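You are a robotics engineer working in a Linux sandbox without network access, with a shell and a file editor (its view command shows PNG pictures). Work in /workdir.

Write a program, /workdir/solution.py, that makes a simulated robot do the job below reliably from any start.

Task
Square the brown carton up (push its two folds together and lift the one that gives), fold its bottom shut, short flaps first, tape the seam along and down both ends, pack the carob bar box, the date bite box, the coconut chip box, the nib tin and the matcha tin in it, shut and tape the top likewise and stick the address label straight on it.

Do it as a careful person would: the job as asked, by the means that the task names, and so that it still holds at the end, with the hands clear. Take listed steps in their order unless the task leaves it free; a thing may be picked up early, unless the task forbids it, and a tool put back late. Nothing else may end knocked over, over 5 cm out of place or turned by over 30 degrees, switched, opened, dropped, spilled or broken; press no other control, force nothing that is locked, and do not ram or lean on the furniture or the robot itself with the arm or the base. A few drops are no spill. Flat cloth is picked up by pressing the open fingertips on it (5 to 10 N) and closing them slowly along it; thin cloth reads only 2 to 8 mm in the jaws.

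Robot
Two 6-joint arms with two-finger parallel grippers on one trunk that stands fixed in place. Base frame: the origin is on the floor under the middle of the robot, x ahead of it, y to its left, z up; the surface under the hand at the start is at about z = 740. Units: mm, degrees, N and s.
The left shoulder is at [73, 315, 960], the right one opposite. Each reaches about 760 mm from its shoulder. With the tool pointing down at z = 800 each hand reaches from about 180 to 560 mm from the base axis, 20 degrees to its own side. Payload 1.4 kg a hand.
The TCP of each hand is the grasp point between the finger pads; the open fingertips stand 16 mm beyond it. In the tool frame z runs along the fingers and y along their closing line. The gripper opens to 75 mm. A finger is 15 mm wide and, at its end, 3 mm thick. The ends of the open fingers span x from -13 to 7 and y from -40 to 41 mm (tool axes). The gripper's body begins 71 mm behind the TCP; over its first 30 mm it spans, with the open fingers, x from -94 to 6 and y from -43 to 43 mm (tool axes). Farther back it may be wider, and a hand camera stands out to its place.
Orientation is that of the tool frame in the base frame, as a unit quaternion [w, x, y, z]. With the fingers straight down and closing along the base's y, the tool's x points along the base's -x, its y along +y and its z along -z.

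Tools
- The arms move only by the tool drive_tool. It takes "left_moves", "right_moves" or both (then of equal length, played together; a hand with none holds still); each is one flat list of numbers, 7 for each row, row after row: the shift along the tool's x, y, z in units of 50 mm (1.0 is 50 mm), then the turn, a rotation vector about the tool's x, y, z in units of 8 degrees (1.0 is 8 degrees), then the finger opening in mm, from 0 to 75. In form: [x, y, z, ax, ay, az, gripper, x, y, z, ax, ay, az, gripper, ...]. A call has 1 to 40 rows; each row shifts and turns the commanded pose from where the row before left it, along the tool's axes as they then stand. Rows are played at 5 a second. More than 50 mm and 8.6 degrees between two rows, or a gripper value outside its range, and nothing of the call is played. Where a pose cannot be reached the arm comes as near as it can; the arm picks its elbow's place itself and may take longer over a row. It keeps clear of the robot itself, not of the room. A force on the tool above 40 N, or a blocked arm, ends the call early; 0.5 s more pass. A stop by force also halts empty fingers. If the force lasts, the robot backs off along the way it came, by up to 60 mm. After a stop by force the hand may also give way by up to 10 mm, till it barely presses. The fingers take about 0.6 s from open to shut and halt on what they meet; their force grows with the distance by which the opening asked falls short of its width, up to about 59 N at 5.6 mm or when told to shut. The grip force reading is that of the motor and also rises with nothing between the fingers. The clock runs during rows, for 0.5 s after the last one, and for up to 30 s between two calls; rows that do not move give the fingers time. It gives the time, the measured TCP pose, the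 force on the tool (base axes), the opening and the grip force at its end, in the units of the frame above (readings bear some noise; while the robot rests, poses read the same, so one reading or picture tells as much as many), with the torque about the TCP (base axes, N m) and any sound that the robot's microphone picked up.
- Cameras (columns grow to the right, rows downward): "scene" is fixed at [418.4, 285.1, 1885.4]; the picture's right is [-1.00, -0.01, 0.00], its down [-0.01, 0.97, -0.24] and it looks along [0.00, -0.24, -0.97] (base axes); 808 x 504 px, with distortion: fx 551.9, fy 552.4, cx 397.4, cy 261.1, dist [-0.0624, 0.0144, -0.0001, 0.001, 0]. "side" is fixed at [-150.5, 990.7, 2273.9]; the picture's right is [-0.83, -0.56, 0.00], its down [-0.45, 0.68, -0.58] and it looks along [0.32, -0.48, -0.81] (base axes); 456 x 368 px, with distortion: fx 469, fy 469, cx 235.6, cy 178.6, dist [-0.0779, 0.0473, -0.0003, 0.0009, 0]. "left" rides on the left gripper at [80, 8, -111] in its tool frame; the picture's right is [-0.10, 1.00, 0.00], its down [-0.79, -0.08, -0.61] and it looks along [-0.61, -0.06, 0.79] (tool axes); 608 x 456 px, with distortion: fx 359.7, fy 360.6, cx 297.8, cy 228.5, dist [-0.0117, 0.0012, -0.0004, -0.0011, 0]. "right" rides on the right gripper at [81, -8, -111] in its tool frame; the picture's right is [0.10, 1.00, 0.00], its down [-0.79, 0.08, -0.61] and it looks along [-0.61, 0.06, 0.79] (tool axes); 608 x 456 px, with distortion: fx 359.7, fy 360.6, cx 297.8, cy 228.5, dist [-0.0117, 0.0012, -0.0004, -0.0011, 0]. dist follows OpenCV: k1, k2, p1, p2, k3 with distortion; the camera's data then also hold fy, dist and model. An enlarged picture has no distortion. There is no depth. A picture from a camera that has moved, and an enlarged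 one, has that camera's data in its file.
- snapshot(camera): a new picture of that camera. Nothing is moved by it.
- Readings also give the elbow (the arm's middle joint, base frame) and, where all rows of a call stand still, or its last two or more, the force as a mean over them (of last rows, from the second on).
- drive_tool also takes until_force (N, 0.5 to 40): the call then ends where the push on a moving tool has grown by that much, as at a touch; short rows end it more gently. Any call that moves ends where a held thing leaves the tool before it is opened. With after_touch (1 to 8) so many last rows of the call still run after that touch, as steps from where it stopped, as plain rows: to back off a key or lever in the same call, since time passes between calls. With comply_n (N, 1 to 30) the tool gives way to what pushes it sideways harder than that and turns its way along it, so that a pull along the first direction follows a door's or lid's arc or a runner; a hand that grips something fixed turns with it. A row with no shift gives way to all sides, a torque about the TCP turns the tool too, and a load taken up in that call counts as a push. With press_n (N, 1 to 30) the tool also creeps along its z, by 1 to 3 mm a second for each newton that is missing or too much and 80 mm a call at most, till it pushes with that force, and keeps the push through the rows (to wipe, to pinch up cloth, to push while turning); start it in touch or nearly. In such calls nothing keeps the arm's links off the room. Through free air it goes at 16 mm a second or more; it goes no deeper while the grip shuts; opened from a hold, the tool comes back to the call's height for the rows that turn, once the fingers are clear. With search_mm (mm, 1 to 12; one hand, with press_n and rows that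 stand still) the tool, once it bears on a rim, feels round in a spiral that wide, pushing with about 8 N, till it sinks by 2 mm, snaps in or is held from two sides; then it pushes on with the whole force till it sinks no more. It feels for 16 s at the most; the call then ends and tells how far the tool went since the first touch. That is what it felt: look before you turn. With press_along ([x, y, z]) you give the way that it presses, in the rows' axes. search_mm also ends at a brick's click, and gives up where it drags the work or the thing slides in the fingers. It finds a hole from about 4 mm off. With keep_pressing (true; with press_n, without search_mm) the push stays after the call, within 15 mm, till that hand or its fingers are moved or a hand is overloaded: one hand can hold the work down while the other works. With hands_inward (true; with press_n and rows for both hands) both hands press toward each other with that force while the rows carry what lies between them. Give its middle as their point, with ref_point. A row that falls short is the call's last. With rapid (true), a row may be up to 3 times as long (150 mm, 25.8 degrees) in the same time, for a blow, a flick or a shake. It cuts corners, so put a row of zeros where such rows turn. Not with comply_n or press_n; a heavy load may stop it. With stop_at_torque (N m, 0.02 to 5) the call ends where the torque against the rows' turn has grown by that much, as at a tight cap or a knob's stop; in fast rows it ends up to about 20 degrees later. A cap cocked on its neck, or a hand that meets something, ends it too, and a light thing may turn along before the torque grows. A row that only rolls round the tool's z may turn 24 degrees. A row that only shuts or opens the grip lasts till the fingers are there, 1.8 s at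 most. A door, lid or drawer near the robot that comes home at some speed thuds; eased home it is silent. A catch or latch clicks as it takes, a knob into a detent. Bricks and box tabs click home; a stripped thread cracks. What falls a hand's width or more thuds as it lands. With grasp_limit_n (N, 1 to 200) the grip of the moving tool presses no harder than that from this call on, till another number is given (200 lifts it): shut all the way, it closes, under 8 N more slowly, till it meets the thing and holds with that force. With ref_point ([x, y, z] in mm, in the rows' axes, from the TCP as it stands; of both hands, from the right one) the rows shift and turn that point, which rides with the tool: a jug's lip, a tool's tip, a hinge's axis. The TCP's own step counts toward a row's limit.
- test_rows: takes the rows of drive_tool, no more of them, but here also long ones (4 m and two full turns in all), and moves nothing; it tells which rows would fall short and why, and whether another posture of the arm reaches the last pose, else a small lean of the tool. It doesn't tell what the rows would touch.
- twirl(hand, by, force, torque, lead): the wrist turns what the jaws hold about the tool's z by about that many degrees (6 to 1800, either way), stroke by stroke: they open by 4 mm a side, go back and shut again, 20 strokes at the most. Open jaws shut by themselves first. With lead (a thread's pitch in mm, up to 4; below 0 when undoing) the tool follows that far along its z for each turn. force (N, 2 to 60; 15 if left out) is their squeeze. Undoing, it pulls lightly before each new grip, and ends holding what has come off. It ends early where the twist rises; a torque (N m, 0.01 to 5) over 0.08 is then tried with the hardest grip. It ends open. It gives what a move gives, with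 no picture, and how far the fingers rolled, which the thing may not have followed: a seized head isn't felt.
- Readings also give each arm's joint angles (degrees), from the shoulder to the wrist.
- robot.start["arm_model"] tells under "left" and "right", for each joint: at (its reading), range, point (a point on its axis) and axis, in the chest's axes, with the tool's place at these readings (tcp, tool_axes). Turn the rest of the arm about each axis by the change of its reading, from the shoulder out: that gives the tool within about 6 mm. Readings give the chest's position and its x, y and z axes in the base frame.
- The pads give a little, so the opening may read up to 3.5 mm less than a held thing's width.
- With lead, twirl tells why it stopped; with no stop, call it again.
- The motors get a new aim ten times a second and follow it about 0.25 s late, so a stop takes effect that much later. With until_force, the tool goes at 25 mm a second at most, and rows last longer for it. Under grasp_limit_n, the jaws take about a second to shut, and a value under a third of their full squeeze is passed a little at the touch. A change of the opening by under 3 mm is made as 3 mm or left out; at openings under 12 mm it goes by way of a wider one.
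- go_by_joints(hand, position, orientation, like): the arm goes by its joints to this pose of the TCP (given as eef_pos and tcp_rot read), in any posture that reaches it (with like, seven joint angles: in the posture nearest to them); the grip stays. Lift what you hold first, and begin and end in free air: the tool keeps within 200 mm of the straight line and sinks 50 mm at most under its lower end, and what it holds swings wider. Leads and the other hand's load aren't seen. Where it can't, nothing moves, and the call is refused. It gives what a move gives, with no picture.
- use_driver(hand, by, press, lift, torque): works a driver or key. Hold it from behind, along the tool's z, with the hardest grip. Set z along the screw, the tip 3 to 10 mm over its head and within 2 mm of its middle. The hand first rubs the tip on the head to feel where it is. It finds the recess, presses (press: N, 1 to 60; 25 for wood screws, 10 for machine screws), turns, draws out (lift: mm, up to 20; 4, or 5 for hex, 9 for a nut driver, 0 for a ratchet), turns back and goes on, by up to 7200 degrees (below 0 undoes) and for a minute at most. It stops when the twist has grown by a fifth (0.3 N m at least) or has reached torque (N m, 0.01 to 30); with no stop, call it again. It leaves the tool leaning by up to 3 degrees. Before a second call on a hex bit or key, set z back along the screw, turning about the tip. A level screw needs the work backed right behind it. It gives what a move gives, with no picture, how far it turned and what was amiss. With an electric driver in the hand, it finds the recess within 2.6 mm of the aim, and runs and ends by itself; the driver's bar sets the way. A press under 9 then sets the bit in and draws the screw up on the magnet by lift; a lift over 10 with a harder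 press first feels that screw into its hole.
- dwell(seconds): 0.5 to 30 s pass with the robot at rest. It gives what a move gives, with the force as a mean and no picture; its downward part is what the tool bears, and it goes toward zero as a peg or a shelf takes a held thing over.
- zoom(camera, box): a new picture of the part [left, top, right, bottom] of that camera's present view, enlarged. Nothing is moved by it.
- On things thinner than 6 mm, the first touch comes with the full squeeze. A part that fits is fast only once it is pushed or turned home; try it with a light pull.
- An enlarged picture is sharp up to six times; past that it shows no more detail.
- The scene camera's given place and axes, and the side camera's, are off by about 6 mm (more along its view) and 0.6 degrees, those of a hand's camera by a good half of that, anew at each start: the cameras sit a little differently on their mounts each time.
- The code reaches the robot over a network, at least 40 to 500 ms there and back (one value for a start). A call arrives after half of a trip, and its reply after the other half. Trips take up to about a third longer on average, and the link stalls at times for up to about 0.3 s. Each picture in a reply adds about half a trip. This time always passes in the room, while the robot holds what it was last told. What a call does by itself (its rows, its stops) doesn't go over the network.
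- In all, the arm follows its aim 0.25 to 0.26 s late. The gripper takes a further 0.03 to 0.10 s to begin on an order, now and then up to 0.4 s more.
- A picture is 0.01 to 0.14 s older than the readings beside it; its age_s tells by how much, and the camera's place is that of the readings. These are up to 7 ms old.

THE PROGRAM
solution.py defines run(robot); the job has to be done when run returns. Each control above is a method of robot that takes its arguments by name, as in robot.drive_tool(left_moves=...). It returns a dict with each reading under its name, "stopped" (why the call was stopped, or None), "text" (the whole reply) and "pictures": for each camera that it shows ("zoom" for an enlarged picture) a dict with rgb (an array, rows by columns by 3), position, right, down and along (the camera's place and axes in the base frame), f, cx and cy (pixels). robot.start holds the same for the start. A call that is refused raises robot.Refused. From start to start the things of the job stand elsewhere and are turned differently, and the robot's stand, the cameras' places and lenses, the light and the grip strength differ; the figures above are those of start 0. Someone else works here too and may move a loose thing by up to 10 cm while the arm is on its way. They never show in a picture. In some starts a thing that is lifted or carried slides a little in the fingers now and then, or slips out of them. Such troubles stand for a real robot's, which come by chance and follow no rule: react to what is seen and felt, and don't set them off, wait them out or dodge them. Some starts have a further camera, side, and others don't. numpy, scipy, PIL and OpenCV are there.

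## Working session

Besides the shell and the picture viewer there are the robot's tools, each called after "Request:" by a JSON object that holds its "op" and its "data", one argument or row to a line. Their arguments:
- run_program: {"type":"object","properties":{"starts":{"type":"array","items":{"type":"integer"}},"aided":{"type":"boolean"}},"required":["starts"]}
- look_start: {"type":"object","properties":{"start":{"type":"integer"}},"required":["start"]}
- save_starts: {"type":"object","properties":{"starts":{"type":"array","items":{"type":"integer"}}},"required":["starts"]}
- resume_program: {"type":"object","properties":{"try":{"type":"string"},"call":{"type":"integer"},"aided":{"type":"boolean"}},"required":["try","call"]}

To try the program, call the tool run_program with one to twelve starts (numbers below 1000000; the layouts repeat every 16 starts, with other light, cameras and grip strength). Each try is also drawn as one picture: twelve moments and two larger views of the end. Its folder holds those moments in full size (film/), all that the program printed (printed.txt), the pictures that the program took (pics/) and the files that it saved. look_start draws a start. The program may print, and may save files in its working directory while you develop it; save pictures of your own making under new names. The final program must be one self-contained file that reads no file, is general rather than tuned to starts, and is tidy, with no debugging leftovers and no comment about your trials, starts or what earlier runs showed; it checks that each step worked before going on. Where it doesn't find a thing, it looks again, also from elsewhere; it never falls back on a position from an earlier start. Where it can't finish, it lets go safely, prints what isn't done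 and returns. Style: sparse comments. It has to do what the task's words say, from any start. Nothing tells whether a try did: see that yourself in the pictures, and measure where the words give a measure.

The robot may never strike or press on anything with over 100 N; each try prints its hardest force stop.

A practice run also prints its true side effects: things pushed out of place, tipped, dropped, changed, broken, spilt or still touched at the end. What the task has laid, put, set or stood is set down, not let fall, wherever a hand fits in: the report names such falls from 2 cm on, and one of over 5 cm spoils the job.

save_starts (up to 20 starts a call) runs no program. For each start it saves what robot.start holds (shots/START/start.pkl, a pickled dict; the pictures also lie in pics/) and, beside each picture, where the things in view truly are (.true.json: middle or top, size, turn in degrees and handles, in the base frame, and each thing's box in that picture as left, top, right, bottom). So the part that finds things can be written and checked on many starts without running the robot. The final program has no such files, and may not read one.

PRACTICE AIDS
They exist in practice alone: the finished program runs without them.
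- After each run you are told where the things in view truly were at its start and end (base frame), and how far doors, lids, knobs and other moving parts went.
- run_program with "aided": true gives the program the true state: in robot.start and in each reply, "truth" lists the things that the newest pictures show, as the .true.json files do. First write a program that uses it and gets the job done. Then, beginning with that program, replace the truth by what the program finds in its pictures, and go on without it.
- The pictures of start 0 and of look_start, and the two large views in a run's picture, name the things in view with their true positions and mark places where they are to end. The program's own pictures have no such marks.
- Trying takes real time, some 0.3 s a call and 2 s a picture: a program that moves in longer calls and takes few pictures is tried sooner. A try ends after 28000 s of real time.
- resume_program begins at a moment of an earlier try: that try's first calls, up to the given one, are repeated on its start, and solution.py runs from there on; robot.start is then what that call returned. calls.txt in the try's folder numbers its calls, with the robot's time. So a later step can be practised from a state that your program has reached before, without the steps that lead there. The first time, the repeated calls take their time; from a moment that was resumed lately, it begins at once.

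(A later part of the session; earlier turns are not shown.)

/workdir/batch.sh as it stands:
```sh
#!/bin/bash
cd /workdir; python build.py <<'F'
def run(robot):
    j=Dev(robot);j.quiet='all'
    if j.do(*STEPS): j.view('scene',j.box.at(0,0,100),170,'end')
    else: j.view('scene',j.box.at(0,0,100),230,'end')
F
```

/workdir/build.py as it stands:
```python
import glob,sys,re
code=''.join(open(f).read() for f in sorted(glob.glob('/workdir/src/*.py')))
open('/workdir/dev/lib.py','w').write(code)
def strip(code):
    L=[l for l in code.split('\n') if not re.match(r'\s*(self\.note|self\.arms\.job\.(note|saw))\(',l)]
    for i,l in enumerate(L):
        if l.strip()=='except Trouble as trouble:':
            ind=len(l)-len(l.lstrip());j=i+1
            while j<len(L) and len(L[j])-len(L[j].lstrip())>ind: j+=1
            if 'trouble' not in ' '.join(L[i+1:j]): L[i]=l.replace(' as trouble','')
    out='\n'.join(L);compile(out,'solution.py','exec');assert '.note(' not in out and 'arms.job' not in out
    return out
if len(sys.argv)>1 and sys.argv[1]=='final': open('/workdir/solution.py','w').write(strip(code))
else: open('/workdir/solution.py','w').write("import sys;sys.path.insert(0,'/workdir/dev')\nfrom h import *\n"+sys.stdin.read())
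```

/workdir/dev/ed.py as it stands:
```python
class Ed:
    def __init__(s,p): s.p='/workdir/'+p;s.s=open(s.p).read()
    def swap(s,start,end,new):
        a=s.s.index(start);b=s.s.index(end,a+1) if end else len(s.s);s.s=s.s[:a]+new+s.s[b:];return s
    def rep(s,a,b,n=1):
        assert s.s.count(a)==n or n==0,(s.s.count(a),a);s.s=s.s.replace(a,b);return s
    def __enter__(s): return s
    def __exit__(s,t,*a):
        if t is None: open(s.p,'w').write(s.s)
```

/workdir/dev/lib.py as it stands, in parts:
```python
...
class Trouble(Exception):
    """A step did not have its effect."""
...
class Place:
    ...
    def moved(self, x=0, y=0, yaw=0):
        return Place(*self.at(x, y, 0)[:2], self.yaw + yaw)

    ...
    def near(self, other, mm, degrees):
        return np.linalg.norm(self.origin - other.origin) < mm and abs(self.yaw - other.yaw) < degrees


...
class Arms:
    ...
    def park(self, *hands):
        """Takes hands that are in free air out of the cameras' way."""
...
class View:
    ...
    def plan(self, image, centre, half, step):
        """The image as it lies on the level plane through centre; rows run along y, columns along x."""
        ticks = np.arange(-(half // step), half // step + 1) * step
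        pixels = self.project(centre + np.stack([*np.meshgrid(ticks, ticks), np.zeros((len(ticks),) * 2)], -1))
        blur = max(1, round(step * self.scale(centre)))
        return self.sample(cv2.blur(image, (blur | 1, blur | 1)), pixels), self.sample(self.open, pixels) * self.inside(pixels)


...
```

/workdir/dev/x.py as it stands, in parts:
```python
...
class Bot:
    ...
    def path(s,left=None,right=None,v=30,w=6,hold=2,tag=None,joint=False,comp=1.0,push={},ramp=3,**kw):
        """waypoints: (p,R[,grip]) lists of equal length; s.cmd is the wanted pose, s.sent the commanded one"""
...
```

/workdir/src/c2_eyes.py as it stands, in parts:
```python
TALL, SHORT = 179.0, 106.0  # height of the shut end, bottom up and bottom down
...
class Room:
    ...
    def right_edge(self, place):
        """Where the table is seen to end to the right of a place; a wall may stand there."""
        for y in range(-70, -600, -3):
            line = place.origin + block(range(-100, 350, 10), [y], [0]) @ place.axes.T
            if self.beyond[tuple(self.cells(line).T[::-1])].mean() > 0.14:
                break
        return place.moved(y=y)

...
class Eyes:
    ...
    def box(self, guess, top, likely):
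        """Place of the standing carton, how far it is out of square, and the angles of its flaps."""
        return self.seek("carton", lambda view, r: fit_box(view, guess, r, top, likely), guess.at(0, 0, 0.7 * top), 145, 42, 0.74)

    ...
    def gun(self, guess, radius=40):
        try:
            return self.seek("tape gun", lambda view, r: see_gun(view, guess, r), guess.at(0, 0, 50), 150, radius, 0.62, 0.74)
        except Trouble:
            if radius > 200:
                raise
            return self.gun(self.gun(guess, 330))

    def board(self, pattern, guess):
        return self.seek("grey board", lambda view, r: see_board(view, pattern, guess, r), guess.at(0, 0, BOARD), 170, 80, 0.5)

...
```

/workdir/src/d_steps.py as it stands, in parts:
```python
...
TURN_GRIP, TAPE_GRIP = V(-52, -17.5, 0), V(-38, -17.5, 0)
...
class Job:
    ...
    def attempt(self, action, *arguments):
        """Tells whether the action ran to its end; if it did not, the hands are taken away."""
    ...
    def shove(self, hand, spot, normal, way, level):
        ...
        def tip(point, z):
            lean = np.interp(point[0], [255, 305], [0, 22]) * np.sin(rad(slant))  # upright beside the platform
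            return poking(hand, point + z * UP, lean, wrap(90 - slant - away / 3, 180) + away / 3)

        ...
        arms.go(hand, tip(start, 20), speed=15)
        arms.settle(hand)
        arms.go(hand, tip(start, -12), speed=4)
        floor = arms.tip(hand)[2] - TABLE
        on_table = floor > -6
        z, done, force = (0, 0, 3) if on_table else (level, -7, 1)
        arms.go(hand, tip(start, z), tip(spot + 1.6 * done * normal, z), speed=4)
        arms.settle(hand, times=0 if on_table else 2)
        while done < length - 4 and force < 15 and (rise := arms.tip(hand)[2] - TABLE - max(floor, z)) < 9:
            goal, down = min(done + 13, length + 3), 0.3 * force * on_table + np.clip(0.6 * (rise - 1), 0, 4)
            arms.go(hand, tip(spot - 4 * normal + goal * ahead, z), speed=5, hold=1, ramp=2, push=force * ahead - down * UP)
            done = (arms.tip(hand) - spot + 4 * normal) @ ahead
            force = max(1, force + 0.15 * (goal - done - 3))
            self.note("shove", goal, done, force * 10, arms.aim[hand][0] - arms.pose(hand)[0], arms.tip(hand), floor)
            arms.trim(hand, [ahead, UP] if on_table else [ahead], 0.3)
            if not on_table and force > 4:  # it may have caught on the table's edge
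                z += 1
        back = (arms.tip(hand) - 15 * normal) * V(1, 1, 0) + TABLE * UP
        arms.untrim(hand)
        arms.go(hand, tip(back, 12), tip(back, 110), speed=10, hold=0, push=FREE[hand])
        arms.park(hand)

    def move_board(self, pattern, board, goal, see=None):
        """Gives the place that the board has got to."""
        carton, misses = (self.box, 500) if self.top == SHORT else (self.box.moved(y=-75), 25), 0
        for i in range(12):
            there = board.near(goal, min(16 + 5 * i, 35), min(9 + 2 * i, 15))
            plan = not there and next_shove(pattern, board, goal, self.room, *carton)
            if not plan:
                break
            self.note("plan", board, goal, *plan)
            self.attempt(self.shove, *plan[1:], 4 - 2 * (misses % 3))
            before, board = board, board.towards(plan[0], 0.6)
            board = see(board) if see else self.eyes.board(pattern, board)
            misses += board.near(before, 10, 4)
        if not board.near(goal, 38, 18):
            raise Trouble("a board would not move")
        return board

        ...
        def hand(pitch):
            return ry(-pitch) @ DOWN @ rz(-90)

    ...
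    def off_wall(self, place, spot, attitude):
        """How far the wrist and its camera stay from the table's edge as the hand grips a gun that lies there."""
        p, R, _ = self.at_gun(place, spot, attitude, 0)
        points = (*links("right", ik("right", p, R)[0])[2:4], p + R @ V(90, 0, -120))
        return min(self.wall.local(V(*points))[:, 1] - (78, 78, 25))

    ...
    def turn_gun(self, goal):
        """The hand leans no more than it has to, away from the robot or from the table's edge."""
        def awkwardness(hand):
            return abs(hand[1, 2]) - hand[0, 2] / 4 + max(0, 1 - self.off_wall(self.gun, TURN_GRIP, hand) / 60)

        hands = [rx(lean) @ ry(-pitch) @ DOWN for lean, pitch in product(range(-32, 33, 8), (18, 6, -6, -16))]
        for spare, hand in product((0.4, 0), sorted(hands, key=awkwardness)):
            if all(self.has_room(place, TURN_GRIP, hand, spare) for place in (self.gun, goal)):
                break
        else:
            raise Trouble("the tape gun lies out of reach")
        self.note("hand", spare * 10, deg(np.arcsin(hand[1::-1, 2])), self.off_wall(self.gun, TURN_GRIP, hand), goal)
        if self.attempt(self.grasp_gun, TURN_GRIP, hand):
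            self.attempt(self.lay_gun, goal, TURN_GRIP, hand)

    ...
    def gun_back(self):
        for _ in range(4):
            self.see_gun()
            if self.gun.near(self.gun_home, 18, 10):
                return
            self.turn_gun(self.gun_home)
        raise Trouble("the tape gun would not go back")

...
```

```bash
cd /workdir && python - <<'E'
import sys;sys.path.insert(0,'dev')
from ed import Ed
with Ed('src/d_steps.py') as e:
    e.rep('''        def awkwardness(hand):
            return abs(hand[1, 2]) - hand[0, 2] / 4 + max(0, 1 - self.off_wall(self.gun, TURN_GRIP, hand) / 60)
''','''        def awkwardness(hand, spare):
            return abs(hand[1, 2]) - hand[0, 2] / 4 - spare / 2 + max(0, 1 - self.off_wall(self.gun, TURN_GRIP, hand) / 60)
''')
    e.rep('''for spare, hand in product((0.4, 0), sorted(hands, key=awkwardness)):''','''for hand, spare in sorted(product(hands, (0.4, 0)), key=lambda choice: awkwardness(*choice)):''')
    e.rep("if self.gun.near(self.gun_home, 18, 10):","if self.gun.near(self.gun_home, 26, 12):")
    e.rep("while done < length - 4 and force < 15 and (rise","while done < length - 4 and force < 8 + 7 * on_table and (rise")
    e.rep('''            if not on_table and force > 4:  # it may have caught on the table's edge
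                z += 1
''','')
    e.rep('''        arms.go(hand, tip(back, 12), tip(back, 110), speed=10, hold=0, push=FREE[hand])
        arms.park(hand)
''','''        arms.go(hand, tip(back, 12), tip(back, 110), speed=10, hold=0, push=FREE[hand])
        arms.park(hand)
        if not on_table and force >= 8:
            raise Trouble("the finger caught on the table's edge")
''')
    e.rep('''"""Gives the place that the board has got to."""
        carton, misses = (self.box, 500) if self.top == SHORT else (self.box.moved(y=-75), 25), 0''','''"""Gives the place that the board has got to. A finger that caught goes higher next time, one that missed lower."""
        carton, level = (self.box, 500) if self.top == SHORT else (self.box.moved(y=-75), 25), 4''')
    e.rep('''            self.attempt(self.shove, *plan[1:], 4 - 2 * (misses % 3))
''','''            caught = not self.attempt(self.shove, *plan[1:], level)
''')
    e.rep('''            misses += board.near(before, 10, 4)
''','''            level += 3 if caught else -2 * board.near(before, 10, 4)
''')
with Ed('src/c2_eyes.py') as e:
    e.rep('''"""Where the table is seen to end to the right of a place; a wall may stand there."""
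        for y in range(-70, -600, -3):''','''"""Where the table ends to the right of a place; a wall may stand there. An edge that is not seen is taken to be near."""
        for y in range(-70, -235, -3):''')
E
sed -n 305,575p src/d_steps.py
```

```text
    def raise_fold(self, lean, rise, force):
        """Pushes the folds together and swings the one that rises over, a little past square."""
        arms, flat = self.arms, self.box
        C = flat.axes

        def folds(gap, z):
            return {"left": flat.tip(0, 115 + gap, z[0], rx(-22) @ rz(25) @ ry(-10) @ DOWN, 0),
                    "right": flat.tip(0, -265 - gap, z[1], rx(-lean) @ rz(-25 * (lean < 0)) @ ry(-10) @ DOWN, 0)}

        def squeeze(left, down, right):
            return {"left": C @ V(0, -left, -down), "right": C @ V(0, right, 0)}

        def backstop(t):
            k = np.clip((t - 24) / 48, 0, 1)
            return flat.tip(0, 115, floor[0], rx(-22 - 13 * k) @ rz(25 - 25 * k) @ ry(-10) @ DOWN)

        def lifter(t):
            slant = np.interp(t, [39, 72, 102], [8, 20, 12])
            over = rx(-max(slant, t - 90)) @ UP * np.clip((t - 15) * 0.7, 0, 20)
            return flat.tip(*V(0, -113, floor[1]) + rx(-t) @ V(0, -150, 0) - over, rx(-slant) @ ry(-10 - t / 9) @ DOWN)

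        def swing(start, end, force, hold=0):
            ts = np.linspace(start, end, abs(end - start) // 3 + 1)[1:]
            diagonal = unit(V(0, 220 + 150 * np.cos(rad(end)), -150 * np.sin(rad(end))))
            arms.move(left=[backstop(t) for t in ts], right=[lifter(t) for t in ts], hold=hold,
                      push={"left": C @ V(0, -0.7 * force, -5), "right": force * C @ diagonal})

        arms.move(**both(folds(12, (150, 150))), by_joints=True, hold=0)
        arms.move(**both(folds(12, (22, 22))))
        arms.move(**both(folds(12, (-3, -3))), speed=4)
        floor = V(*[arms.tip(h)[2] - TABLE for h in SIDE])
        z = floor + V(0, rise)
        arms.move(**both(folds(12, z)), speed=3)
        arms.move(**both(folds(0, z)), speed=4, push=squeeze(4, 3, 3))
        arms.move(hold=3, push=squeeze(12, 6, 13))
        self.note("folds", floor, *[flat.local(arms.tip(h)) for h in SIDE])
        if np.linalg.norm(arms.tip("left") - arms.tip("right")) < 352:
            raise Trouble("a finger slipped over the fold")
        arms.move(**both(folds(0, z + V(0, 8))), speed=2, hold=3, ramp=6, push=squeeze(0.86 * force, 0.37 * force, force))
        self.note("squeezed", *[flat.local(arms.tip(h)) for h in SIDE], *[arms.now[h + "_wrist_force"] for h in SIDE])
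        arms.go("right", folds(-3, z + V(0, 32))["right"], speed=3, hold=0)
        swing(15, 24, 10)
        swing(24, 51, 4)
        swing(51, 72, 3, 2)
        self.note("lag", (arms.aim["right"][0] - arms.pose("right")[0]) @ C)
        lag = (arms.aim["right"][0] - arms.pose("right")[0]) @ C[:, 1]
        if lag > 32:
            swing(72, 15, 3)
        if not 0 < lag < 32:
            raise Trouble("the fold did not rise")
        swing(72, 114, 4)
        arms.shift("right", C @ V(0, 44, -32), speed=6)
        arms.dwell(12)
        self.note("over", *[flat.local(arms.tip(h)) for h in SIDE])
        p, stop = arms.aim["right"][0], backstop(114)[0]
        arms.go("right", (p + C @ V(0, -110, 50), None, None), (p + C @ V(0, -210, 60), None, None),
                speed=12, hold=0, push=FREE["right"])
        arms.move(push=FREE)
        arms.move(left=[(stop + C @ V(0, 20, 30), None, None), (stop + C @ V(0, 70, 170), None, None)],
                  right=[(p + C @ V(0, -220, 115), None, None)], hold=0)
        arms.park()

    def square(self):
        for way in ((-12, 5, 28), (-12, 4, 33), (10, 0, 30), (-12, 6, 35), (-12, 3, 30), (10, 1, 35), (-12, 7, 33), (-12, 5, 38)):
            self.lay_out()
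            if self.attempt(self.raise_fold, *way):
                with suppress(Trouble):
                    self.box, angle = self.eyes.tube(self.box)
                    if abs(angle - 90) < 18:
                        break
            self.box = self.eyes.flat(self.box, 60)
        else:
            raise Trouble("the carton would not open")
        self.board_back()

    def shut_on(self, hand, what, least, most, limit=200):
        self.arms.fingers(hand, 0, hold=3 if limit == 200 else 5, grasp_limit_n=limit)
        self.note(what, self.arms.width(hand))
        if not least < self.arms.width(hand) < most:
            raise Trouble(f"the {hand} hand missed the {what}")

    def swing_up(self, goal):
        """Lifts the lying carton by its upper bottom flap and stands it bottom up."""
        arms, tube = self.arms, self.box

        def hand(pitch):
            return ry(-pitch) @ DOWN @ rz(-90)

        def holding(x, z):
            return goal.tip(*V(x, 0, z) - 35 * hand(20)[:, 2], hand(20))

        A = hand(45)
        inward, across = A[:, 2], unit(V(1, 0, 1))
        edge = V(-125.5, 0, 155) + 40 * inward + 20 * across
        arms.go("right", tube.tip(*edge - 90 * inward + 40 * UP, A, 75), by_joints=True, hold=0)
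        arms.go("right", tube.tip(*edge - 60 * inward, A), tube.tip(*edge, A), speed=15)
        arms.go("right", tube.tip(*edge + 72 * across, A), speed=12, hold=0)
        self.shut_on("right", "flap", 1.2, 8)
        arms.go("right", holding(-65, 245), speed=14, spin=4)
        arms.go("right", *[holding(228 * np.sin(rad(a)) - 75, 228 * np.cos(rad(a))) for a in (10, 20, 30, 41)], speed=12)
        arms.fingers("right", 75)
        arms.shift("right", 10 * UP - 75 * arms.aim["right"][1][:, 2])
        arms.park()

    def stand(self):
        goal = self.fold_at.moved(x=5, y=-5, yaw=-2)
        for _ in range(4):
            done = self.attempt(self.swing_up, goal)
            if not done:
                with suppress(Trouble):
                    self.box = self.eyes.tube(self.box)[0]
                    continue
            with suppress(Trouble):
                return self.see_box(goal)
            self.box = self.eyes.tube(self.box)[0]
        raise Trouble("the carton would not stand up")

    def pinch(self, place, y, pitch, lean, r, opening=None):
        """The left hand's fingers astride the far long flap, r from its crease."""
        return place.tip(*V(76.7, y, self.top - 2) + ry(-lean) @ V(0, 0, r), along_seam(pitch, -lean), opening)

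    def take_flap(self, y, pitch, lean, r):
        arms = self.arms
        arms.go("left", self.pinch(self.box, y + 25, pitch, lean, 112, 62), by_joints=True, hold=0)
        arms.go("left", self.pinch(self.box, y, pitch, lean, r, 62 if lean < 30 else 36), speed=12)
        arms.settle("left")
        self.shut_on("left", "flap", 1.2, 8)

    def tow(self, goal, *hold):
        self.arms.go("left", *[self.pinch(self.box.towards(goal, k), *hold) for k in (0.25, 0.5, 0.75, 1)], speed=8, spin=3)
        self.arms.settle("left")
        self.box = goal

    def leave_flap(self, y, pitch, lean, r):
        self.arms.fingers("left", 40)
        self.arms.untrim("left")
        self.arms.go("left", self.pinch(self.box, y + 25, pitch, lean, 112), speed=12, hold=0)

    def drag(self, goal):
        hold = (40, 35, self.flaps[0], 45) if self.flaps[2] < 40 else (*FLAP_END, self.flaps[0], 45)
        self.take_flap(*hold)
        self.tow(goal, *hold)
        self.leave_flap(*hold)
        self.arms.park("left")

    def place(self, goal, mm=15, degrees=5):
        """Moves the open carton by its far long flap."""
        for i in range(4):
            if self.box.near(goal, mm + 4 * i, degrees + i):
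                return
            self.attempt(self.drag, goal)
            self.see_box()
        if not self.box.near(goal, mm + 20, degrees + 6):
            raise Trouble("the carton would not move into place")

    def fold(self, fingers, half, hinge, end, start=0, brace=0):
        """Folds flaps inward under the given fingers, with a push that follows the angle and radius that they read.

        The other hand, if one folds alone, holds against it and presses down by brace. Gives the way back.
        """
        arms, box = self.arms, self.box
        out = {h: SIDE[h] * (V(0, 1, 0) if half > 100 else V(1, 0, 0)) for h in fingers}

        def radius(a):
            return np.interp(a, [30, 90], [58, 50])

        def tips(a, away=0, up=0):
            x, z = on_flap(half, a, radius(a), PAD)
            return {h: box.tip(*spot + out[h] * (x + away) + UP * (hinge + z + up), attitude, grip)
                    for h, (spot, attitude, grip) in fingers.items()}

        arms.move(**both(tips(start, 22, 50)), by_joints=True, hold=0)
        arms.move(**both(tips(start, 22)), speed=10)
        arms.settle(*fingers)
        arms.move(**both(tips(start)), speed=10)
        force, angle, stalled = {h: V(2, 0) for h in fingers}, dict.fromkeys(fingers, start), 0
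        while min(angle.values()) < end and stalled < 5:
            least = min(angle.values())
            goal = min(least + 14, end + 9)
            c, s = np.cos(rad(goal - 6)), np.sin(rad(goal - 6))
            push = {h: box.axes @ (f[0] * (-c * out[h] - s * UP) + f[1] * (c * UP - s * out[h])) for h, f in force.items()}
            push.update({h: -sum(push.values()) * V(0.7, 0.7, 0) - brace * UP for h in SIDE if h not in fingers})
            arms.move(**both(tips(goal)), speed=8, hold=1, ramp=2, push=push)
            for h in fingers:
                p = box.local(arms.tip(h)) - fingers[h][0]
                x, z = half - p @ out[h], p[2] - hinge
                r = np.hypot(x, z)
                angle[h] = deg(np.arctan2(x, z) + np.arcsin(min(1, PAD / r)))
                force[h] = np.clip(force[h] + V((goal - angle[h] - 3) * 0.22, (radius(angle[h]) - r) * 0.2), [1, -5], [20, 6])
            self.note("fold", goal, angle, force)
            stalled = stalled + 1 if min(angle.values()) < least + 1.5 else 0
        return both(tips(end - 20, 0, 4), tips(45, 10, 20), tips(20, 10, 55))

    def leave_folds(self, way_back):
        self.arms.untrim()
        self.arms.move(**way_back, speed=15, hold=0, push=FREE)
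        self.arms.park()

    def fold_short(self):
        """Two spread fingertips on each flap also keep the walls square."""
        fingers = {h: (V(0, 0, 0), rz(90 - 90 * s) @ along_seam(27), 52) for h, s in SIDE.items()}
        self.leave_folds(self.fold(fingers, 111.7, self.top - 5.7, 97))

    def trap_short(self):
        """Presses the short flaps flat and, as they would spring back, bends the far long flap over their edges."""
        arms, box = self.arms, self.box

        def bridge(z):
            return box.tip(-14, 59, self.top + z, ry(-12) @ rz(6) @ along_seam(-39), 0)

        arms.go("right", bridge(105), by_joints=True, hold=0)
        arms.go("right", bridge(62), speed=15)
        arms.settle("right")
        arms.go("right", bridge(2), speed=8, push=-5 * UP, ramp=9)
        arms.settle("right")
        self.take_flap(*FLAP_END, self.flaps[0], 42)
        arms.go("left", *[self.pinch(box, *FLAP_END, lean, 42) for lean in (15, 28)], spin=4)
        arms.untrim("right")
        arms.go("right", bridge(40), speed=12, hold=0, push=FREE["right"])
        arms.shift("right", box.axes @ V(-10, -50, 70), hold=0)
        arms.park("right")

    def crease_far(self):
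        """Bends the far long flap so far that, let go, it keeps the short ones down."""
        def lean_to(*leans, hold=0):
            self.arms.go("left", *[self.pinch(self.box, *FLAP_END, lean, 42) for lean in leans], spin=4, hold=hold)

        self.trap_short()
        lean_to(40, 50)
        self.tow(self.tape_at, *FLAP_END, 50, 42)
        lean_to(60, 70, hold=20)
        lean_to(56, 42, 28, hold=2)
        self.leave_flap(*FLAP_END, 28, 42)
        self.arms.park("left")

    def fold_long(self):
        """The far flap goes first, against a brace on the near wall; pressed flat, it frees the near one of the short ones."""
        arms, (far, near) = self.arms, self.flaps[:2]

        def wall(away, up=0):
            return self.box.tip(-78.5 - PAD - away, 0, self.top - 28 + up, ry(-50) @ DOWN, 70)

        arms.go("right", wall(45, 70), by_joints=True, hold=0)
        arms.go("right", wall(18), speed=15)
        arms.settle("right")
        arms.go("right", wall(0), speed=6)
        way_back = self.fold({"left": (V(0, 0, 0), along_seam(27, 25), 0)}, 76.7, self.top - 2, 81, far - 3)
        arms.move(push={"left": -16 * UP, "right": FREE["right"]})
        arms.untrim("right")
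        arms.go("right", wall(25), wall(30, 70), speed=15, hold=0)
        way_back.update(self.fold({"right": (V(0, 0, 0), ry(-43) @ DOWN, 70)}, 76.7, self.top - 2, 81, near, 16))
        self.leave_folds(way_back)

    def fold_flaps(self):
        """Folds the short flaps, then the long ones, going by what the flaps are seen to do."""
        for _ in range(9):
            far, near, short = *self.flaps[:2], min(self.flaps[2:])
            if short < FOLDED < max(far, near):
                break
            if min(far, near) > FOLDED:
                return
            if short < FOLDED:
                place, action, outcome = self.fold_at, self.fold_short, [0, 0, 55, 55]
            elif far < 18:
                place, action, outcome = self.fold_at, self.crease_far, [30, near, 82, 86]
            else:
                place, action, outcome = self.tape_at, self.fold_long, [47, 47, 86, 86]
            self.place(place, 22, 8)
            self.attempt(action)
            self.see_box(flaps=outcome)
        raise Trouble("the flaps would not stay folded")
```

```bash
cd /workdir && ./batch.sh && python -c "import sys;sys.path.insert(0,'dev');import h" && python -m pyflakes dev/lib.py 2>/dev/null; rm -rf src_old11; cp -r src src_old11; df -h /workdir | tail -1
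```

```text
/dev/vda        252G  7.4G   74G  10% /
```

Request:
{"op": "run_program", "data": {
  "starts": [72,107,110,123,126,139,142,115,116,121,127,117],
  "aided": true
}}

```text
start 72: the program ran to its end; ended at 1496 s after 656 calls; force stops 0; side effects: none; picture: runs/173_start72/film.png
truly, at the start (base frame, mm): brown carton middle [444.0, -37.0, 742.0], turned -101.0 degrees; carob bar box middle [327.0, 254.0, 764.0], turned -85.0 degrees; brown carton inside top [400.0, -28.0, 818.0], turned -101.0 degrees; date bite box middle [407.0, 261.0, 766.0], turned -85.0 degrees; coconut chip box middle [482.0, 267.0, 766.0], turned -85.0 degrees; nib tin middle [549.0, 318.0, 767.0], turned -85.0 degrees; matcha tin middle [557.0, 229.0, 767.0], turned -85.0 degrees; address label middle [740.0, -357.0, 815.0], turned -85.0 degrees; brown carton front bottom flap middle [356.0, -20.0, 742.0], turned to 0.0 degrees (shut 90.0, open 0.0); brown carton back bottom flap middle [329.0, -168.0, 751.0], turned to 0.0 degrees (shut 90.0, open 0.0); brown carton left bottom flap middle [366.0, 14.0, 748.0], turned to 0.0 degrees (shut 90.0, open 0.0); brown carton back wall middle [416.0, -184.0, 751.0], turned to 178.0 degrees (shut 90.0, open 0.0); brown carton left wall middle [450.0, -2.0, 748.0], turned to 2.0 degrees (shut 90.0, open 0.0); brown carton front top flap middle [531.0, -53.0, 742.0], turned to 0.0 degrees (shut 90.0, open 0.0); brown carton back top flap middle [503.0, -200.0, 751.0], turned to 0.0 degrees (shut 90.0, open 0.0); brown carton left top flap middle [533.0, -18.0, 748.0], turned to 0.0 degrees (shut 90.0, open 0.0)
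truly, at the end (base frame, mm): brown carton middle [399.0, -94.0, 792.0], turned 151.0 degrees; carob bar box middle [480.0, -10.0, 763.0], turned -28.0 degrees; brown carton inside top [437.0, -27.0, 748.0], turned 151.0 degrees; date bite box middle [445.0, -74.0, 765.0], turned -29.0 degrees; coconut chip box middle [435.0, -74.0, 800.0], turned -30.0 degrees; nib tin middle [506.0, -27.0, 799.0], turned -119.0 degrees; matcha tin middle [448.0, 11.0, 796.0], turned -111.0 degrees; address label middle [426.0, -51.0, 845.0], turned -119.0 degrees; red tape gun middle [495.0, -422.0, 777.0], turned 28.0 degrees; tape gun board middle [495.0, -414.0, 744.0], turned -70.0 degrees; brown carton front top flap middle [418.0, -61.0, 843.0], turned to 90.2 degrees (shut 90.0, open 0.0); brown carton left top flap middle [501.0, -64.0, 839.0], turned to 89.9 degrees (shut 90.0, open 0.0); snack board middle [437.0, 263.0, 744.0], turned -85.0 degrees; brown carton right top flap middle [373.0, 9.0, 839.0], turned to 89.9 degrees (shut 90.0, open 0.0); brown carton front bottom flap middle [418.0, -61.0, 742.0], turned to 90.0 degrees (shut 90.0, open 0.0); brown carton left wall middle [534.0, -82.0, 792.0], turned to 89.6 degrees (shut 90.0, open 0.0)
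truly, parts that move: brown carton front bottom flap turns from 90 (shut) to 0 (open) degrees: 0 at the start, -12.6 to 90.3 on the way, 90 at the end; brown carton back bottom flap turns from 90 (shut) to 0 (open) degrees: 0 at the start, -30.5 to 90.3 on the way, 90 at the end; brown carton left bottom flap turns from 90 (shut) to 0 (open) degrees: 0 at the start, 0 to 102.7 on the way, 89.7 at the end; brown carton back wall turns from 90 (shut) to 0 (open) degrees: 178 at the start, 45 to 178 on the way, 90.4 at the end; brown carton left wall turns from 90 (shut) to 0 (open) degrees: 2 at the start, 2 to 135 on the way, 89.6 at the end; brown carton front top flap turns from 90 (shut) to 0 (open) degrees: 0 at the start, -12.5 to 90.3 on the way, 90.2 at the end; brown carton back top flap turns from 90 (shut) to 0 (open) degrees: 0 at the start, -1.9 to 90.3 on the way, 90.2 at the end; brown carton left top flap turns from 90 (shut) to 0 (open) degrees: 0 at the start, -6 to 99.3 on the way, 89.9 at the end

start 107: the program ran to its end; ended at 963 s after 487 calls; force stops 1, the hardest at 40 N; side effects: goods board was pushed out of place; picture: runs/173_start107/film.png
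truly, at the start (base frame, mm): brown carton middle [265.0, -236.0, 742.0], turned -156.0 degrees; carob bar box middle [357.0, 47.0, 764.0], turned -134.0 degrees; brown carton inside top [247.0, -195.0, 818.0], turned -156.0 degrees; date bite box middle [414.0, -9.0, 766.0], turned -134.0 degrees; coconut chip box middle [468.0, -62.0, 766.0], turned -134.0 degrees; nib tin middle [551.0, -80.0, 767.0], turned -134.0 degrees; matcha tin middle [488.0, -144.0, 767.0], turned -134.0 degrees; address label middle [206.0, -633.0, 815.0], turned -132.0 degrees; brown carton left top flap middle [331.0, -300.0, 748.0], turned to 0.0 degrees (shut 90.0, open 0.0); brown carton front top flap middle [301.0, -317.0, 742.0], turned to 0.0 degrees (shut 90.0, open 0.0); brown carton left wall middle [297.0, -222.0, 748.0], turned to 2.0 degrees (shut 90.0, open 0.0); brown carton back top flap middle [164.0, -378.0, 751.0], turned to 0.0 degrees (shut 90.0, open 0.0); brown carton back wall middle [128.0, -297.0, 751.0], turned to 178.0 degrees (shut 90.0, open 0.0); brown carton left bottom flap middle [263.0, -144.0, 748.0], turned to 0.0 degrees (shut 90.0, open 0.0); brown carton front bottom flap middle [229.0, -155.0, 742.0], turned to 0.0 degrees (shut 90.0, open 0.0); brown carton back bottom flap middle [92.0, -215.0, 751.0], turned to 0.0 degrees (shut 90.0, open 0.0)
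truly, at the end (base frame, mm): brown carton middle [375.0, -132.0, 866.0], turned -36.0 degrees; carob bar box middle [311.0, 186.0, 764.0], turned -100.0 degrees; brown carton inside top [419.0, -70.0, 911.0], turned -36.0 degrees; date bite box middle [389.0, 172.0, 766.0], turned -100.0 degrees; coconut chip box middle [463.0, 160.0, 766.0], turned -100.0 degrees; nib tin middle [541.0, 191.0, 767.0], turned -100.0 degrees; matcha tin middle [522.0, 105.0, 767.0], turned -98.0 degrees; address label middle [206.0, -633.0, 815.0], turned -132.0 degrees; red tape gun middle [-5.0, -528.0, 777.0], turned -32.0 degrees; tape gun board middle [-2.0, -499.0, 744.0], turned -134.0 degrees; label feeder middle [225.0, -650.0, 777.0], turned -132.0 degrees; snack board middle [418.0, 168.0, 744.0], turned -100.0 degrees; brown carton left wall middle [330.0, -5.0, 866.0], turned to 88.6 degrees (shut 90.0, open 0.0); brown carton left bottom flap middle [360.0, -28.0, 915.0], turned to 87.3 degrees (shut 90.0, open 0.0); brown carton back bottom flap middle [449.0, -34.0, 941.0], turned to 52.2 degrees (shut 90.0, open 0.0); brown carton left top flap middle [331.0, -6.0, 782.0], turned to 1.4 degrees (shut 90.0, open 0.0)
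truly, parts that move: brown carton left top flap turns from 90 (shut) to 0 (open) degrees: 0 at the start, -0.1 to 3 on the way, 1.4 at the end; brown carton front top flap turns from 90 (shut) to 0 (open) degrees: 0 at the start, -0.4 to 0.7 on the way, -0.4 at the end; brown carton left wall turns from 90 (shut) to 0 (open) degrees: 2 at the start, 2 to 135 on the way, 88.6 at the end; brown carton back top flap turns from 90 (shut) to 0 (open) degrees: 0 at the start, -0.5 to 1.8 on the way, 1.8 at the end; brown carton back wall turns from 90 (shut) to 0 (open) degrees: 178 at the start, 45 to 178 on the way, 91.4 at the end; brown carton left bottom flap turns from 90 (shut) to 0 (open) degrees: 0 at the start, 0 to 100.7 on the way, 87.3 at the end; brown carton front bottom flap turns from 90 (shut) to 0 (open) degrees: 0 at the start, -11.1 to 77.4 on the way, 37.2 at the end; brown carton back bottom flap turns from 90 (shut) to 0 (open) degrees: 0 at the start, -30 to 90.3 on the way, 52.2 at the end
#485 FAILED END stopped in row 4 (right hand): the held thing left the tool; the commanded pose is now the measured one ['tape', 'take_gun', 'turn_gun', 'attempt', 'withdraw', 'park', 'move', 'move']

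start 110: the program ran to its end; ended at 2473 s after 1062 calls; force stops 0; side effects: none; picture: runs/173_start110/film.png
truly, at the start (base frame, mm): brown carton middle [274.0, -226.0, 742.0], turned -114.0 degrees; carob bar box middle [350.0, 38.0, 764.0], turned -134.0 degrees; brown carton inside top [233.0, -208.0, 818.0], turned -114.0 degrees; date bite box middle [408.0, -18.0, 766.0], turned -134.0 degrees; coconut chip box middle [461.0, -70.0, 766.0], turned -134.0 degrees; nib tin middle [544.0, -88.0, 767.0], turned -134.0 degrees; matcha tin middle [482.0, -153.0, 767.0], turned -134.0 degrees; address label middle [230.0, -723.0, 815.0], turned -146.0 degrees; brown carton back top flap middle [294.0, -399.0, 751.0], turned to 0.0 degrees (shut 90.0, open 0.0); carton leaflet middle [476.0, -540.0, 873.0], turned -141.0 degrees; brown carton back wall middle [213.0, -363.0, 751.0], turned to 178.0 degrees (shut 90.0, open 0.0); brown carton front top flap middle [355.0, -262.0, 742.0], turned to 0.0 degrees (shut 90.0, open 0.0); brown carton back bottom flap middle [132.0, -326.0, 751.0], turned to 0.0 degrees (shut 90.0, open 0.0); brown carton left top flap middle [366.0, -228.0, 748.0], turned to 0.0 degrees (shut 90.0, open 0.0); brown carton left wall middle [288.0, -194.0, 748.0], turned to 2.0 degrees (shut 90.0, open 0.0); brown carton front bottom flap middle [193.0, -190.0, 742.0], turned to 0.0 degrees (shut 90.0, open 0.0)
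truly, at the end (base frame, mm): brown carton middle [287.0, -312.0, 792.0], turned 154.0 degrees; carob bar box middle [366.0, -223.0, 763.0], turned -26.0 degrees; brown carton inside top [321.0, -243.0, 748.0], turned 154.0 degrees; date bite box middle [330.0, -289.0, 765.0], turned -27.0 degrees; coconut chip box middle [321.0, -291.0, 800.0], turned -28.0 degrees; nib tin middle [384.0, -237.0, 798.0], turned -100.0 degrees; matcha tin middle [265.0, -171.0, 774.0], turned -114.0 degrees; address label middle [313.0, -270.0, 845.0], turned -116.0 degrees; brown carton front top flap middle [304.0, -278.0, 843.0], turned to 90.2 degrees (shut 90.0, open 0.0); brown carton left top flap middle [386.0, -276.0, 839.0], turned to 89.9 degrees (shut 90.0, open 0.0); brown carton right top flap middle [254.0, -209.0, 839.0], turned to 89.9 degrees (shut 90.0, open 0.0); brown carton back top flap middle [336.0, -207.0, 843.0], turned to 90.2 degrees (shut 90.0, open 0.0); brown carton right wall middle [220.0, -193.0, 792.0], turned to 88.7 degrees (shut 90.0, open 0.0); brown carton left wall middle [420.0, -292.0, 792.0], turned to 88.7 degrees (shut 90.0, open 0.0); brown carton front bottom flap middle [304.0, -278.0, 742.0], turned to 90.0 degrees (shut 90.0, open 0.0); brown carton left bottom flap middle [386.0, -276.0, 745.0], turned to 89.7 degrees (shut 90.0, open 0.0)
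truly, parts that move: brown carton back top flap turns from 90 (shut) to 0 (open) degrees: 0 at the start, -3.6 to 90.3 on the way, 90.2 at the end; brown carton back wall turns from 90 (shut) to 0 (open) degrees: 178 at the start, 45 to 178 on the way, 91.3 at the end; brown carton front top flap turns from 90 (shut) to 0 (open) degrees: 0 at the start, -8 to 90.3 on the way, 90.2 at the end; brown carton back bottom flap turns from 90 (shut) to 0 (open) degrees: 0 at the start, -30.7 to 90.3 on the way, 90 at the end; brown carton left top flap turns from 90 (shut) to 0 (open) degrees: 0 at the start, -4.7 to 99 on the way, 89.9 at the end; brown carton left wall turns from 90 (shut) to 0 (open) degrees: 2 at the start, 2 to 135 on the way, 88.7 at the end; brown carton front bottom flap turns from 90 (shut) to 0 (open) degrees: 0 at the start, -0.8 to 90.3 on the way, 90 at the end; brown carton left bottom flap turns from 90 (shut) to 0 (open) degrees: 0 at the start, -0.1 to 106.6 on the way, 89.7 at the end
#1060 FAILED END a board would not move ['tray_back', 'move_board']

start 123: the program ran to its end; ended at 2586 s after 1140 calls; force stops 2, the hardest at 40 N; side effects: none; picture: runs/173_start123/film.png
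truly, at the start (base frame, mm): brown carton middle [265.0, -236.0, 742.0], turned -156.0 degrees; carob bar box middle [357.0, 47.0, 764.0], turned -134.0 degrees; brown carton inside top [247.0, -195.0, 818.0], turned -156.0 degrees; date bite box middle [414.0, -9.0, 766.0], turned -134.0 degrees; coconut chip box middle [468.0, -62.0, 766.0], turned -134.0 degrees; nib tin middle [551.0, -80.0, 767.0], turned -134.0 degrees; matcha tin middle [488.0, -145.0, 767.0], turned -134.0 degrees; address label middle [206.0, -633.0, 815.0], turned -133.0 degrees; brown carton front top flap middle [301.0, -318.0, 742.0], turned to 0.0 degrees (shut 90.0, open 0.0); brown carton left top flap middle [331.0, -300.0, 748.0], turned to 0.0 degrees (shut 90.0, open 0.0); brown carton back top flap middle [163.0, -378.0, 751.0], turned to 0.0 degrees (shut 90.0, open 0.0); carton leaflet middle [491.0, -499.0, 873.0], turned -137.0 degrees; brown carton left wall middle [297.0, -222.0, 748.0], turned to 2.0 degrees (shut 90.0, open 0.0); brown carton back wall middle [128.0, -297.0, 751.0], turned to 178.0 degrees (shut 90.0, open 0.0); brown carton left bottom flap middle [263.0, -144.0, 748.0], turned to 0.0 degrees (shut 90.0, open 0.0); brown carton front bottom flap middle [229.0, -155.0, 742.0], turned to 0.0 degrees (shut 90.0, open 0.0)
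truly, at the end (base frame, mm): brown carton middle [290.0, -300.0, 792.0], turned 146.0 degrees; carob bar box middle [370.0, -221.0, 762.0], turned -32.0 degrees; brown carton inside top [332.0, -236.0, 748.0], turned 146.0 degrees; date bite box middle [334.0, -280.0, 764.0], turned -34.0 degrees; coconut chip box middle [329.0, -280.0, 800.0], turned -34.0 degrees; nib tin middle [395.0, -235.0, 799.0], turned -130.0 degrees; matcha tin middle [343.0, -205.0, 796.0], turned -115.0 degrees; address label middle [318.0, -258.0, 845.0], turned -123.0 degrees; brown carton front top flap middle [311.0, -268.0, 843.0], turned to 90.2 degrees (shut 90.0, open 0.0); brown carton right top flap middle [271.0, -195.0, 839.0], turned to 89.9 degrees (shut 90.0, open 0.0); brown carton back top flap middle [353.0, -203.0, 843.0], turned to 90.2 degrees (shut 90.0, open 0.0); brown carton left top flap middle [393.0, -276.0, 839.0], turned to 89.9 degrees (shut 90.0, open 0.0); brown carton right wall middle [239.0, -174.0, 792.0], turned to 89.8 degrees (shut 90.0, open 0.0); brown carton front bottom flap middle [311.0, -268.0, 742.0], turned to 90.0 degrees (shut 90.0, open 0.0); brown carton left wall middle [425.0, -297.0, 792.0], turned to 89.8 degrees (shut 90.0, open 0.0); brown carton back wall middle [374.0, -171.0, 792.0], turned to 90.2 degrees (shut 90.0, open 0.0)
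truly, parts that move: brown carton front top flap turns from 90 (shut) to 0 (open) degrees: 0 at the start, -1.1 to 90.3 on the way, 90.2 at the end; brown carton left top flap turns from 90 (shut) to 0 (open) degrees: 0 at the start, -2.3 to 100.2 on the way, 89.9 at the end; brown carton back top flap turns from 90 (shut) to 0 (open) degrees: 0 at the start, -0.1 to 90.3 on the way, 90.2 at the end; brown carton left wall turns from 90 (shut) to 0 (open) degrees: 2 at the start, 2 to 135 on the way, 89.8 at the end; brown carton back wall turns from 90 (shut) to 0 (open) degrees: 178 at the start, 45 to 178 on the way, 90.2 at the end; brown carton left bottom flap turns from 90 (shut) to 0 (open) degrees: 0 at the start, 0 to 106.8 on the way, 89.7 at the end; brown carton front bottom flap turns from 90 (shut) to 0 (open) degrees: 0 at the start, 0 to 90.3 on the way, 90 at the end; brown carton back bottom flap turns from 90 (shut) to 0 (open) degrees: 0 at the start, -31.7 to 90.3 on the way, 90 at the end

start 126: the program ran to its end; ended at 2258 s after 925 calls; force stops 0; side effects: none; picture: runs/173_start126/film.png
truly, at the start (base frame, mm): brown carton middle [274.0, -226.0, 742.0], turned -114.0 degrees; carob bar box middle [350.0, 38.0, 764.0], turned -134.0 degrees; brown carton inside top [233.0, -208.0, 818.0], turned -114.0 degrees; date bite box middle [408.0, -18.0, 766.0], turned -134.0 degrees; coconut chip box middle [461.0, -70.0, 766.0], turned -134.0 degrees; nib tin middle [544.0, -88.0, 767.0], turned -134.0 degrees; matcha tin middle [482.0, -153.0, 767.0], turned -134.0 degrees; address label middle [230.0, -723.0, 815.0], turned -146.0 degrees; brown carton back wall middle [213.0, -363.0, 751.0],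 turned to 178.0 degrees (shut 90.0, open 0.0); brown carton left wall middle [288.0, -194.0, 748.0], turned to 2.0 degrees (shut 90.0, open 0.0); brown carton back top flap middle [294.0, -399.0, 751.0], turned to 0.0 degrees (shut 90.0, open 0.0); brown carton front top flap middle [355.0, -262.0, 742.0], turned to 0.0 degrees (shut 90.0, open 0.0); brown carton left top flap middle [366.0, -228.0, 748.0], turned to 0.0 degrees (shut 90.0, open 0.0); brown carton back bottom flap middle [132.0, -326.0, 751.0], turned to 0.0 degrees (shut 90.0, open 0.0); brown carton front bottom flap middle [193.0, -190.0, 742.0], turned to 0.0 degrees (shut 90.0, open 0.0); brown carton left bottom flap middle [211.0, -159.0, 748.0], turned to 0.0 degrees (shut 90.0, open 0.0)
truly, at the end (base frame, mm): brown carton middle [286.0, -311.0, 792.0], turned 150.0 degrees; carob bar box middle [365.0, -225.0, 763.0], turned -29.0 degrees; brown carton inside top [324.0, -244.0, 748.0], turned 150.0 degrees; date bite box middle [326.0, -286.0, 764.0], turned -28.0 degrees; coconut chip box middle [327.0, -284.0, 800.0], turned -29.0 degrees; nib tin middle [393.0, -241.0, 799.0], turned -114.0 degrees; matcha tin middle [331.0, -209.0, 796.0], turned -98.0 degrees; address label middle [306.0, -269.0, 845.0], turned -120.0 degrees; brown carton front top flap middle [305.0, -278.0, 843.0], turned to 90.2 degrees (shut 90.0, open 0.0); brown carton right top flap middle [258.0, -204.0, 839.0], turned to 89.9 degrees (shut 90.0, open 0.0); brown carton left top flap middle [385.0, -281.0, 839.0], turned to 89.9 degrees (shut 90.0, open 0.0); brown carton back top flap middle [338.0, -208.0, 843.0], turned to 90.2 degrees (shut 90.0, open 0.0); brown carton right wall middle [225.0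, -187.0, 792.0], turned to 87.5 degrees (shut 90.0, open 0.0); brown carton front bottom flap middle [305.0, -278.0, 742.0], turned to 90.0 degrees (shut 90.0, open 0.0); brown carton left wall middle [418.0, -298.0, 792.0], turned to 87.5 degrees (shut 90.0, open 0.0); brown carton left bottom flap middle [385.0, -281.0, 745.0], turned to 89.7 degrees (shut 90.0, open 0.0)
truly, parts that move: brown carton back wall turns from 90 (shut) to 0 (open) degrees: 178 at the start, 45 to 178 on the way, 92.5 at the end; brown carton left wall turns from 90 (shut) to 0 (open) degrees: 2 at the start, 2 to 135 on the way, 87.5 at the end; brown carton back top flap turns from 90 (shut) to 0 (open) degrees: 0 at the start, -0.6 to 90.3 on the way, 90.2 at the end; brown carton front top flap turns from 90 (shut) to 0 (open) degrees: 0 at the start, -0.2 to 90.3 on the way, 90.2 at the end; brown carton left top flap turns from 90 (shut) to 0 (open) degrees: 0 at the start, -5.2 to 97.4 on the way, 89.9 at the end; brown carton back bottom flap turns from 90 (shut) to 0 (open) degrees: 0 at the start, -31.6 to 90.3 on the way, 90 at the end; brown carton front bottom flap turns from 90 (shut) to 0 (open) degrees: 0 at the start, -0.8 to 90.3 on the way, 90 at the end; brown carton left bottom flap turns from 90 (shut) to 0 (open) degrees: 0 at the start, 0 to 106.9 on the way, 89.7 at the end

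start 139: the program ran to its end; ended at 3286 s after 1371 calls; force stops 4, the hardest at 40 N; side effects: none; picture: runs/173_start139/film.png
truly, at the start (base frame, mm): carob bar box middle [357.0, 47.0, 764.0], turned -134.0 degrees; brown carton inside top [247.0, -195.0, 818.0], turned -156.0 degrees; date bite box middle [414.0, -9.0, 766.0], turned -134.0 degrees; coconut chip box middle [468.0, -62.0, 766.0], turned -134.0 degrees; nib tin middle [551.0, -80.0, 767.0], turned -134.0 degrees; matcha tin middle [488.0, -145.0, 767.0], turned -134.0 degrees; address label middle [206.0, -633.0, 815.0], turned -133.0 degrees; brown carton front top flap middle [301.0, -318.0, 742.0], turned to 0.0 degrees (shut 90.0, open 0.0); brown carton left top flap middle [331.0, -300.0, 748.0], turned to 0.0 degrees (shut 90.0, open 0.0); brown carton back top flap middle [163.0, -378.0, 751.0], turned to 0.0 degrees (shut 90.0, open 0.0); carton leaflet middle [491.0, -499.0, 873.0], turned -137.0 degrees; brown carton left wall middle [297.0, -222.0, 748.0], turned to 2.0 degrees (shut 90.0, open 0.0); brown carton back wall middle [128.0, -297.0, 751.0], turned to 178.0 degrees (shut 90.0, open 0.0); brown carton left bottom flap middle [263.0, -144.0, 748.0], turned to 0.0 degrees (shut 90.0, open 0.0); brown carton front bottom flap middle [229.0, -155.0, 742.0], turned to 0.0 degrees (shut 90.0, open 0.0); label feeder middle [225.0, -651.0, 777.0], turned -133.0 degrees
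truly, at the end (base frame, mm): brown carton middle [276.0, -288.0, 792.0], turned 148.0 degrees; carob bar box middle [355.0, -211.0, 762.0], turned -32.0 degrees; brown carton inside top [317.0, -223.0, 748.0], turned 148.0 degrees; date bite box middle [319.0, -268.0, 764.0], turned -32.0 degrees; coconut chip box middle [315.0, -268.0, 800.0], turned -34.0 degrees; nib tin middle [382.0, -223.0, 799.0], turned -116.0 degrees; matcha tin middle [331.0, -191.0, 796.0], turned -103.0 degrees; address label middle [310.0, -250.0, 845.0], turned -119.0 degrees; brown carton front top flap middle [296.0, -256.0, 843.0], turned to 90.2 degrees (shut 90.0, open 0.0); red tape gun middle [7.0, -509.0, 777.0], turned -35.0 degrees; brown carton right top flap middle [256.0, -185.0, 839.0], turned to 89.9 degrees (shut 90.0, open 0.0); brown carton left top flap middle [381.0, -262.0, 839.0], turned to 89.9 degrees (shut 90.0, open 0.0); tape gun board middle [-2.0, -499.0, 744.0], turned -134.0 degrees; brown carton back top flap middle [341.0, -192.0, 843.0], turned to 90.2 degrees (shut 90.0, open 0.0); brown carton right wall middle [224.0, -164.0, 792.0], turned to 91.3 degrees (shut 90.0, open 0.0); label feeder middle [225.0, -651.0, 777.0], turned -132.0 degrees
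truly, parts that move: brown carton front top flap turns from 90 (shut) to 0 (open) degrees: 0 at the start, -10.8 to 90.3 on the way, 90.2 at the end; brown carton left top flap turns from 90 (shut) to 0 (open) degrees: 0 at the start, -2.6 to 98.9 on the way, 89.9 at the end; brown carton back top flap turns from 90 (shut) to 0 (open) degrees: 0 at the start, -1 to 90.3 on the way, 90.2 at the end; brown carton left wall turns from 90 (shut) to 0 (open) degrees: 2 at the start, 2 to 135 on the way, 91.3 at the end; brown carton back wall turns from 90 (shut) to 0 (open) degrees: 178 at the start, 45 to 178 on the way, 88.7 at the end; brown carton left bottom flap turns from 90 (shut) to 0 (open) degrees: 0 at the start, -1.3 to 105.4 on the way, 89.7 at the end; brown carton front bottom flap turns from 90 (shut) to 0 (open) degrees: 0 at the start, -10 to 90.3 on the way, 90 at the end; brown carton back bottom flap turns from 90 (shut) to 0 (open) degrees: 0 at the start, -30.7 to 90.3 on the way, 90 at the end

start 142: the program ran to its end; ended at 2632 s after 978 calls; force stops 0; side effects: none; picture: runs/173_start142/film.png
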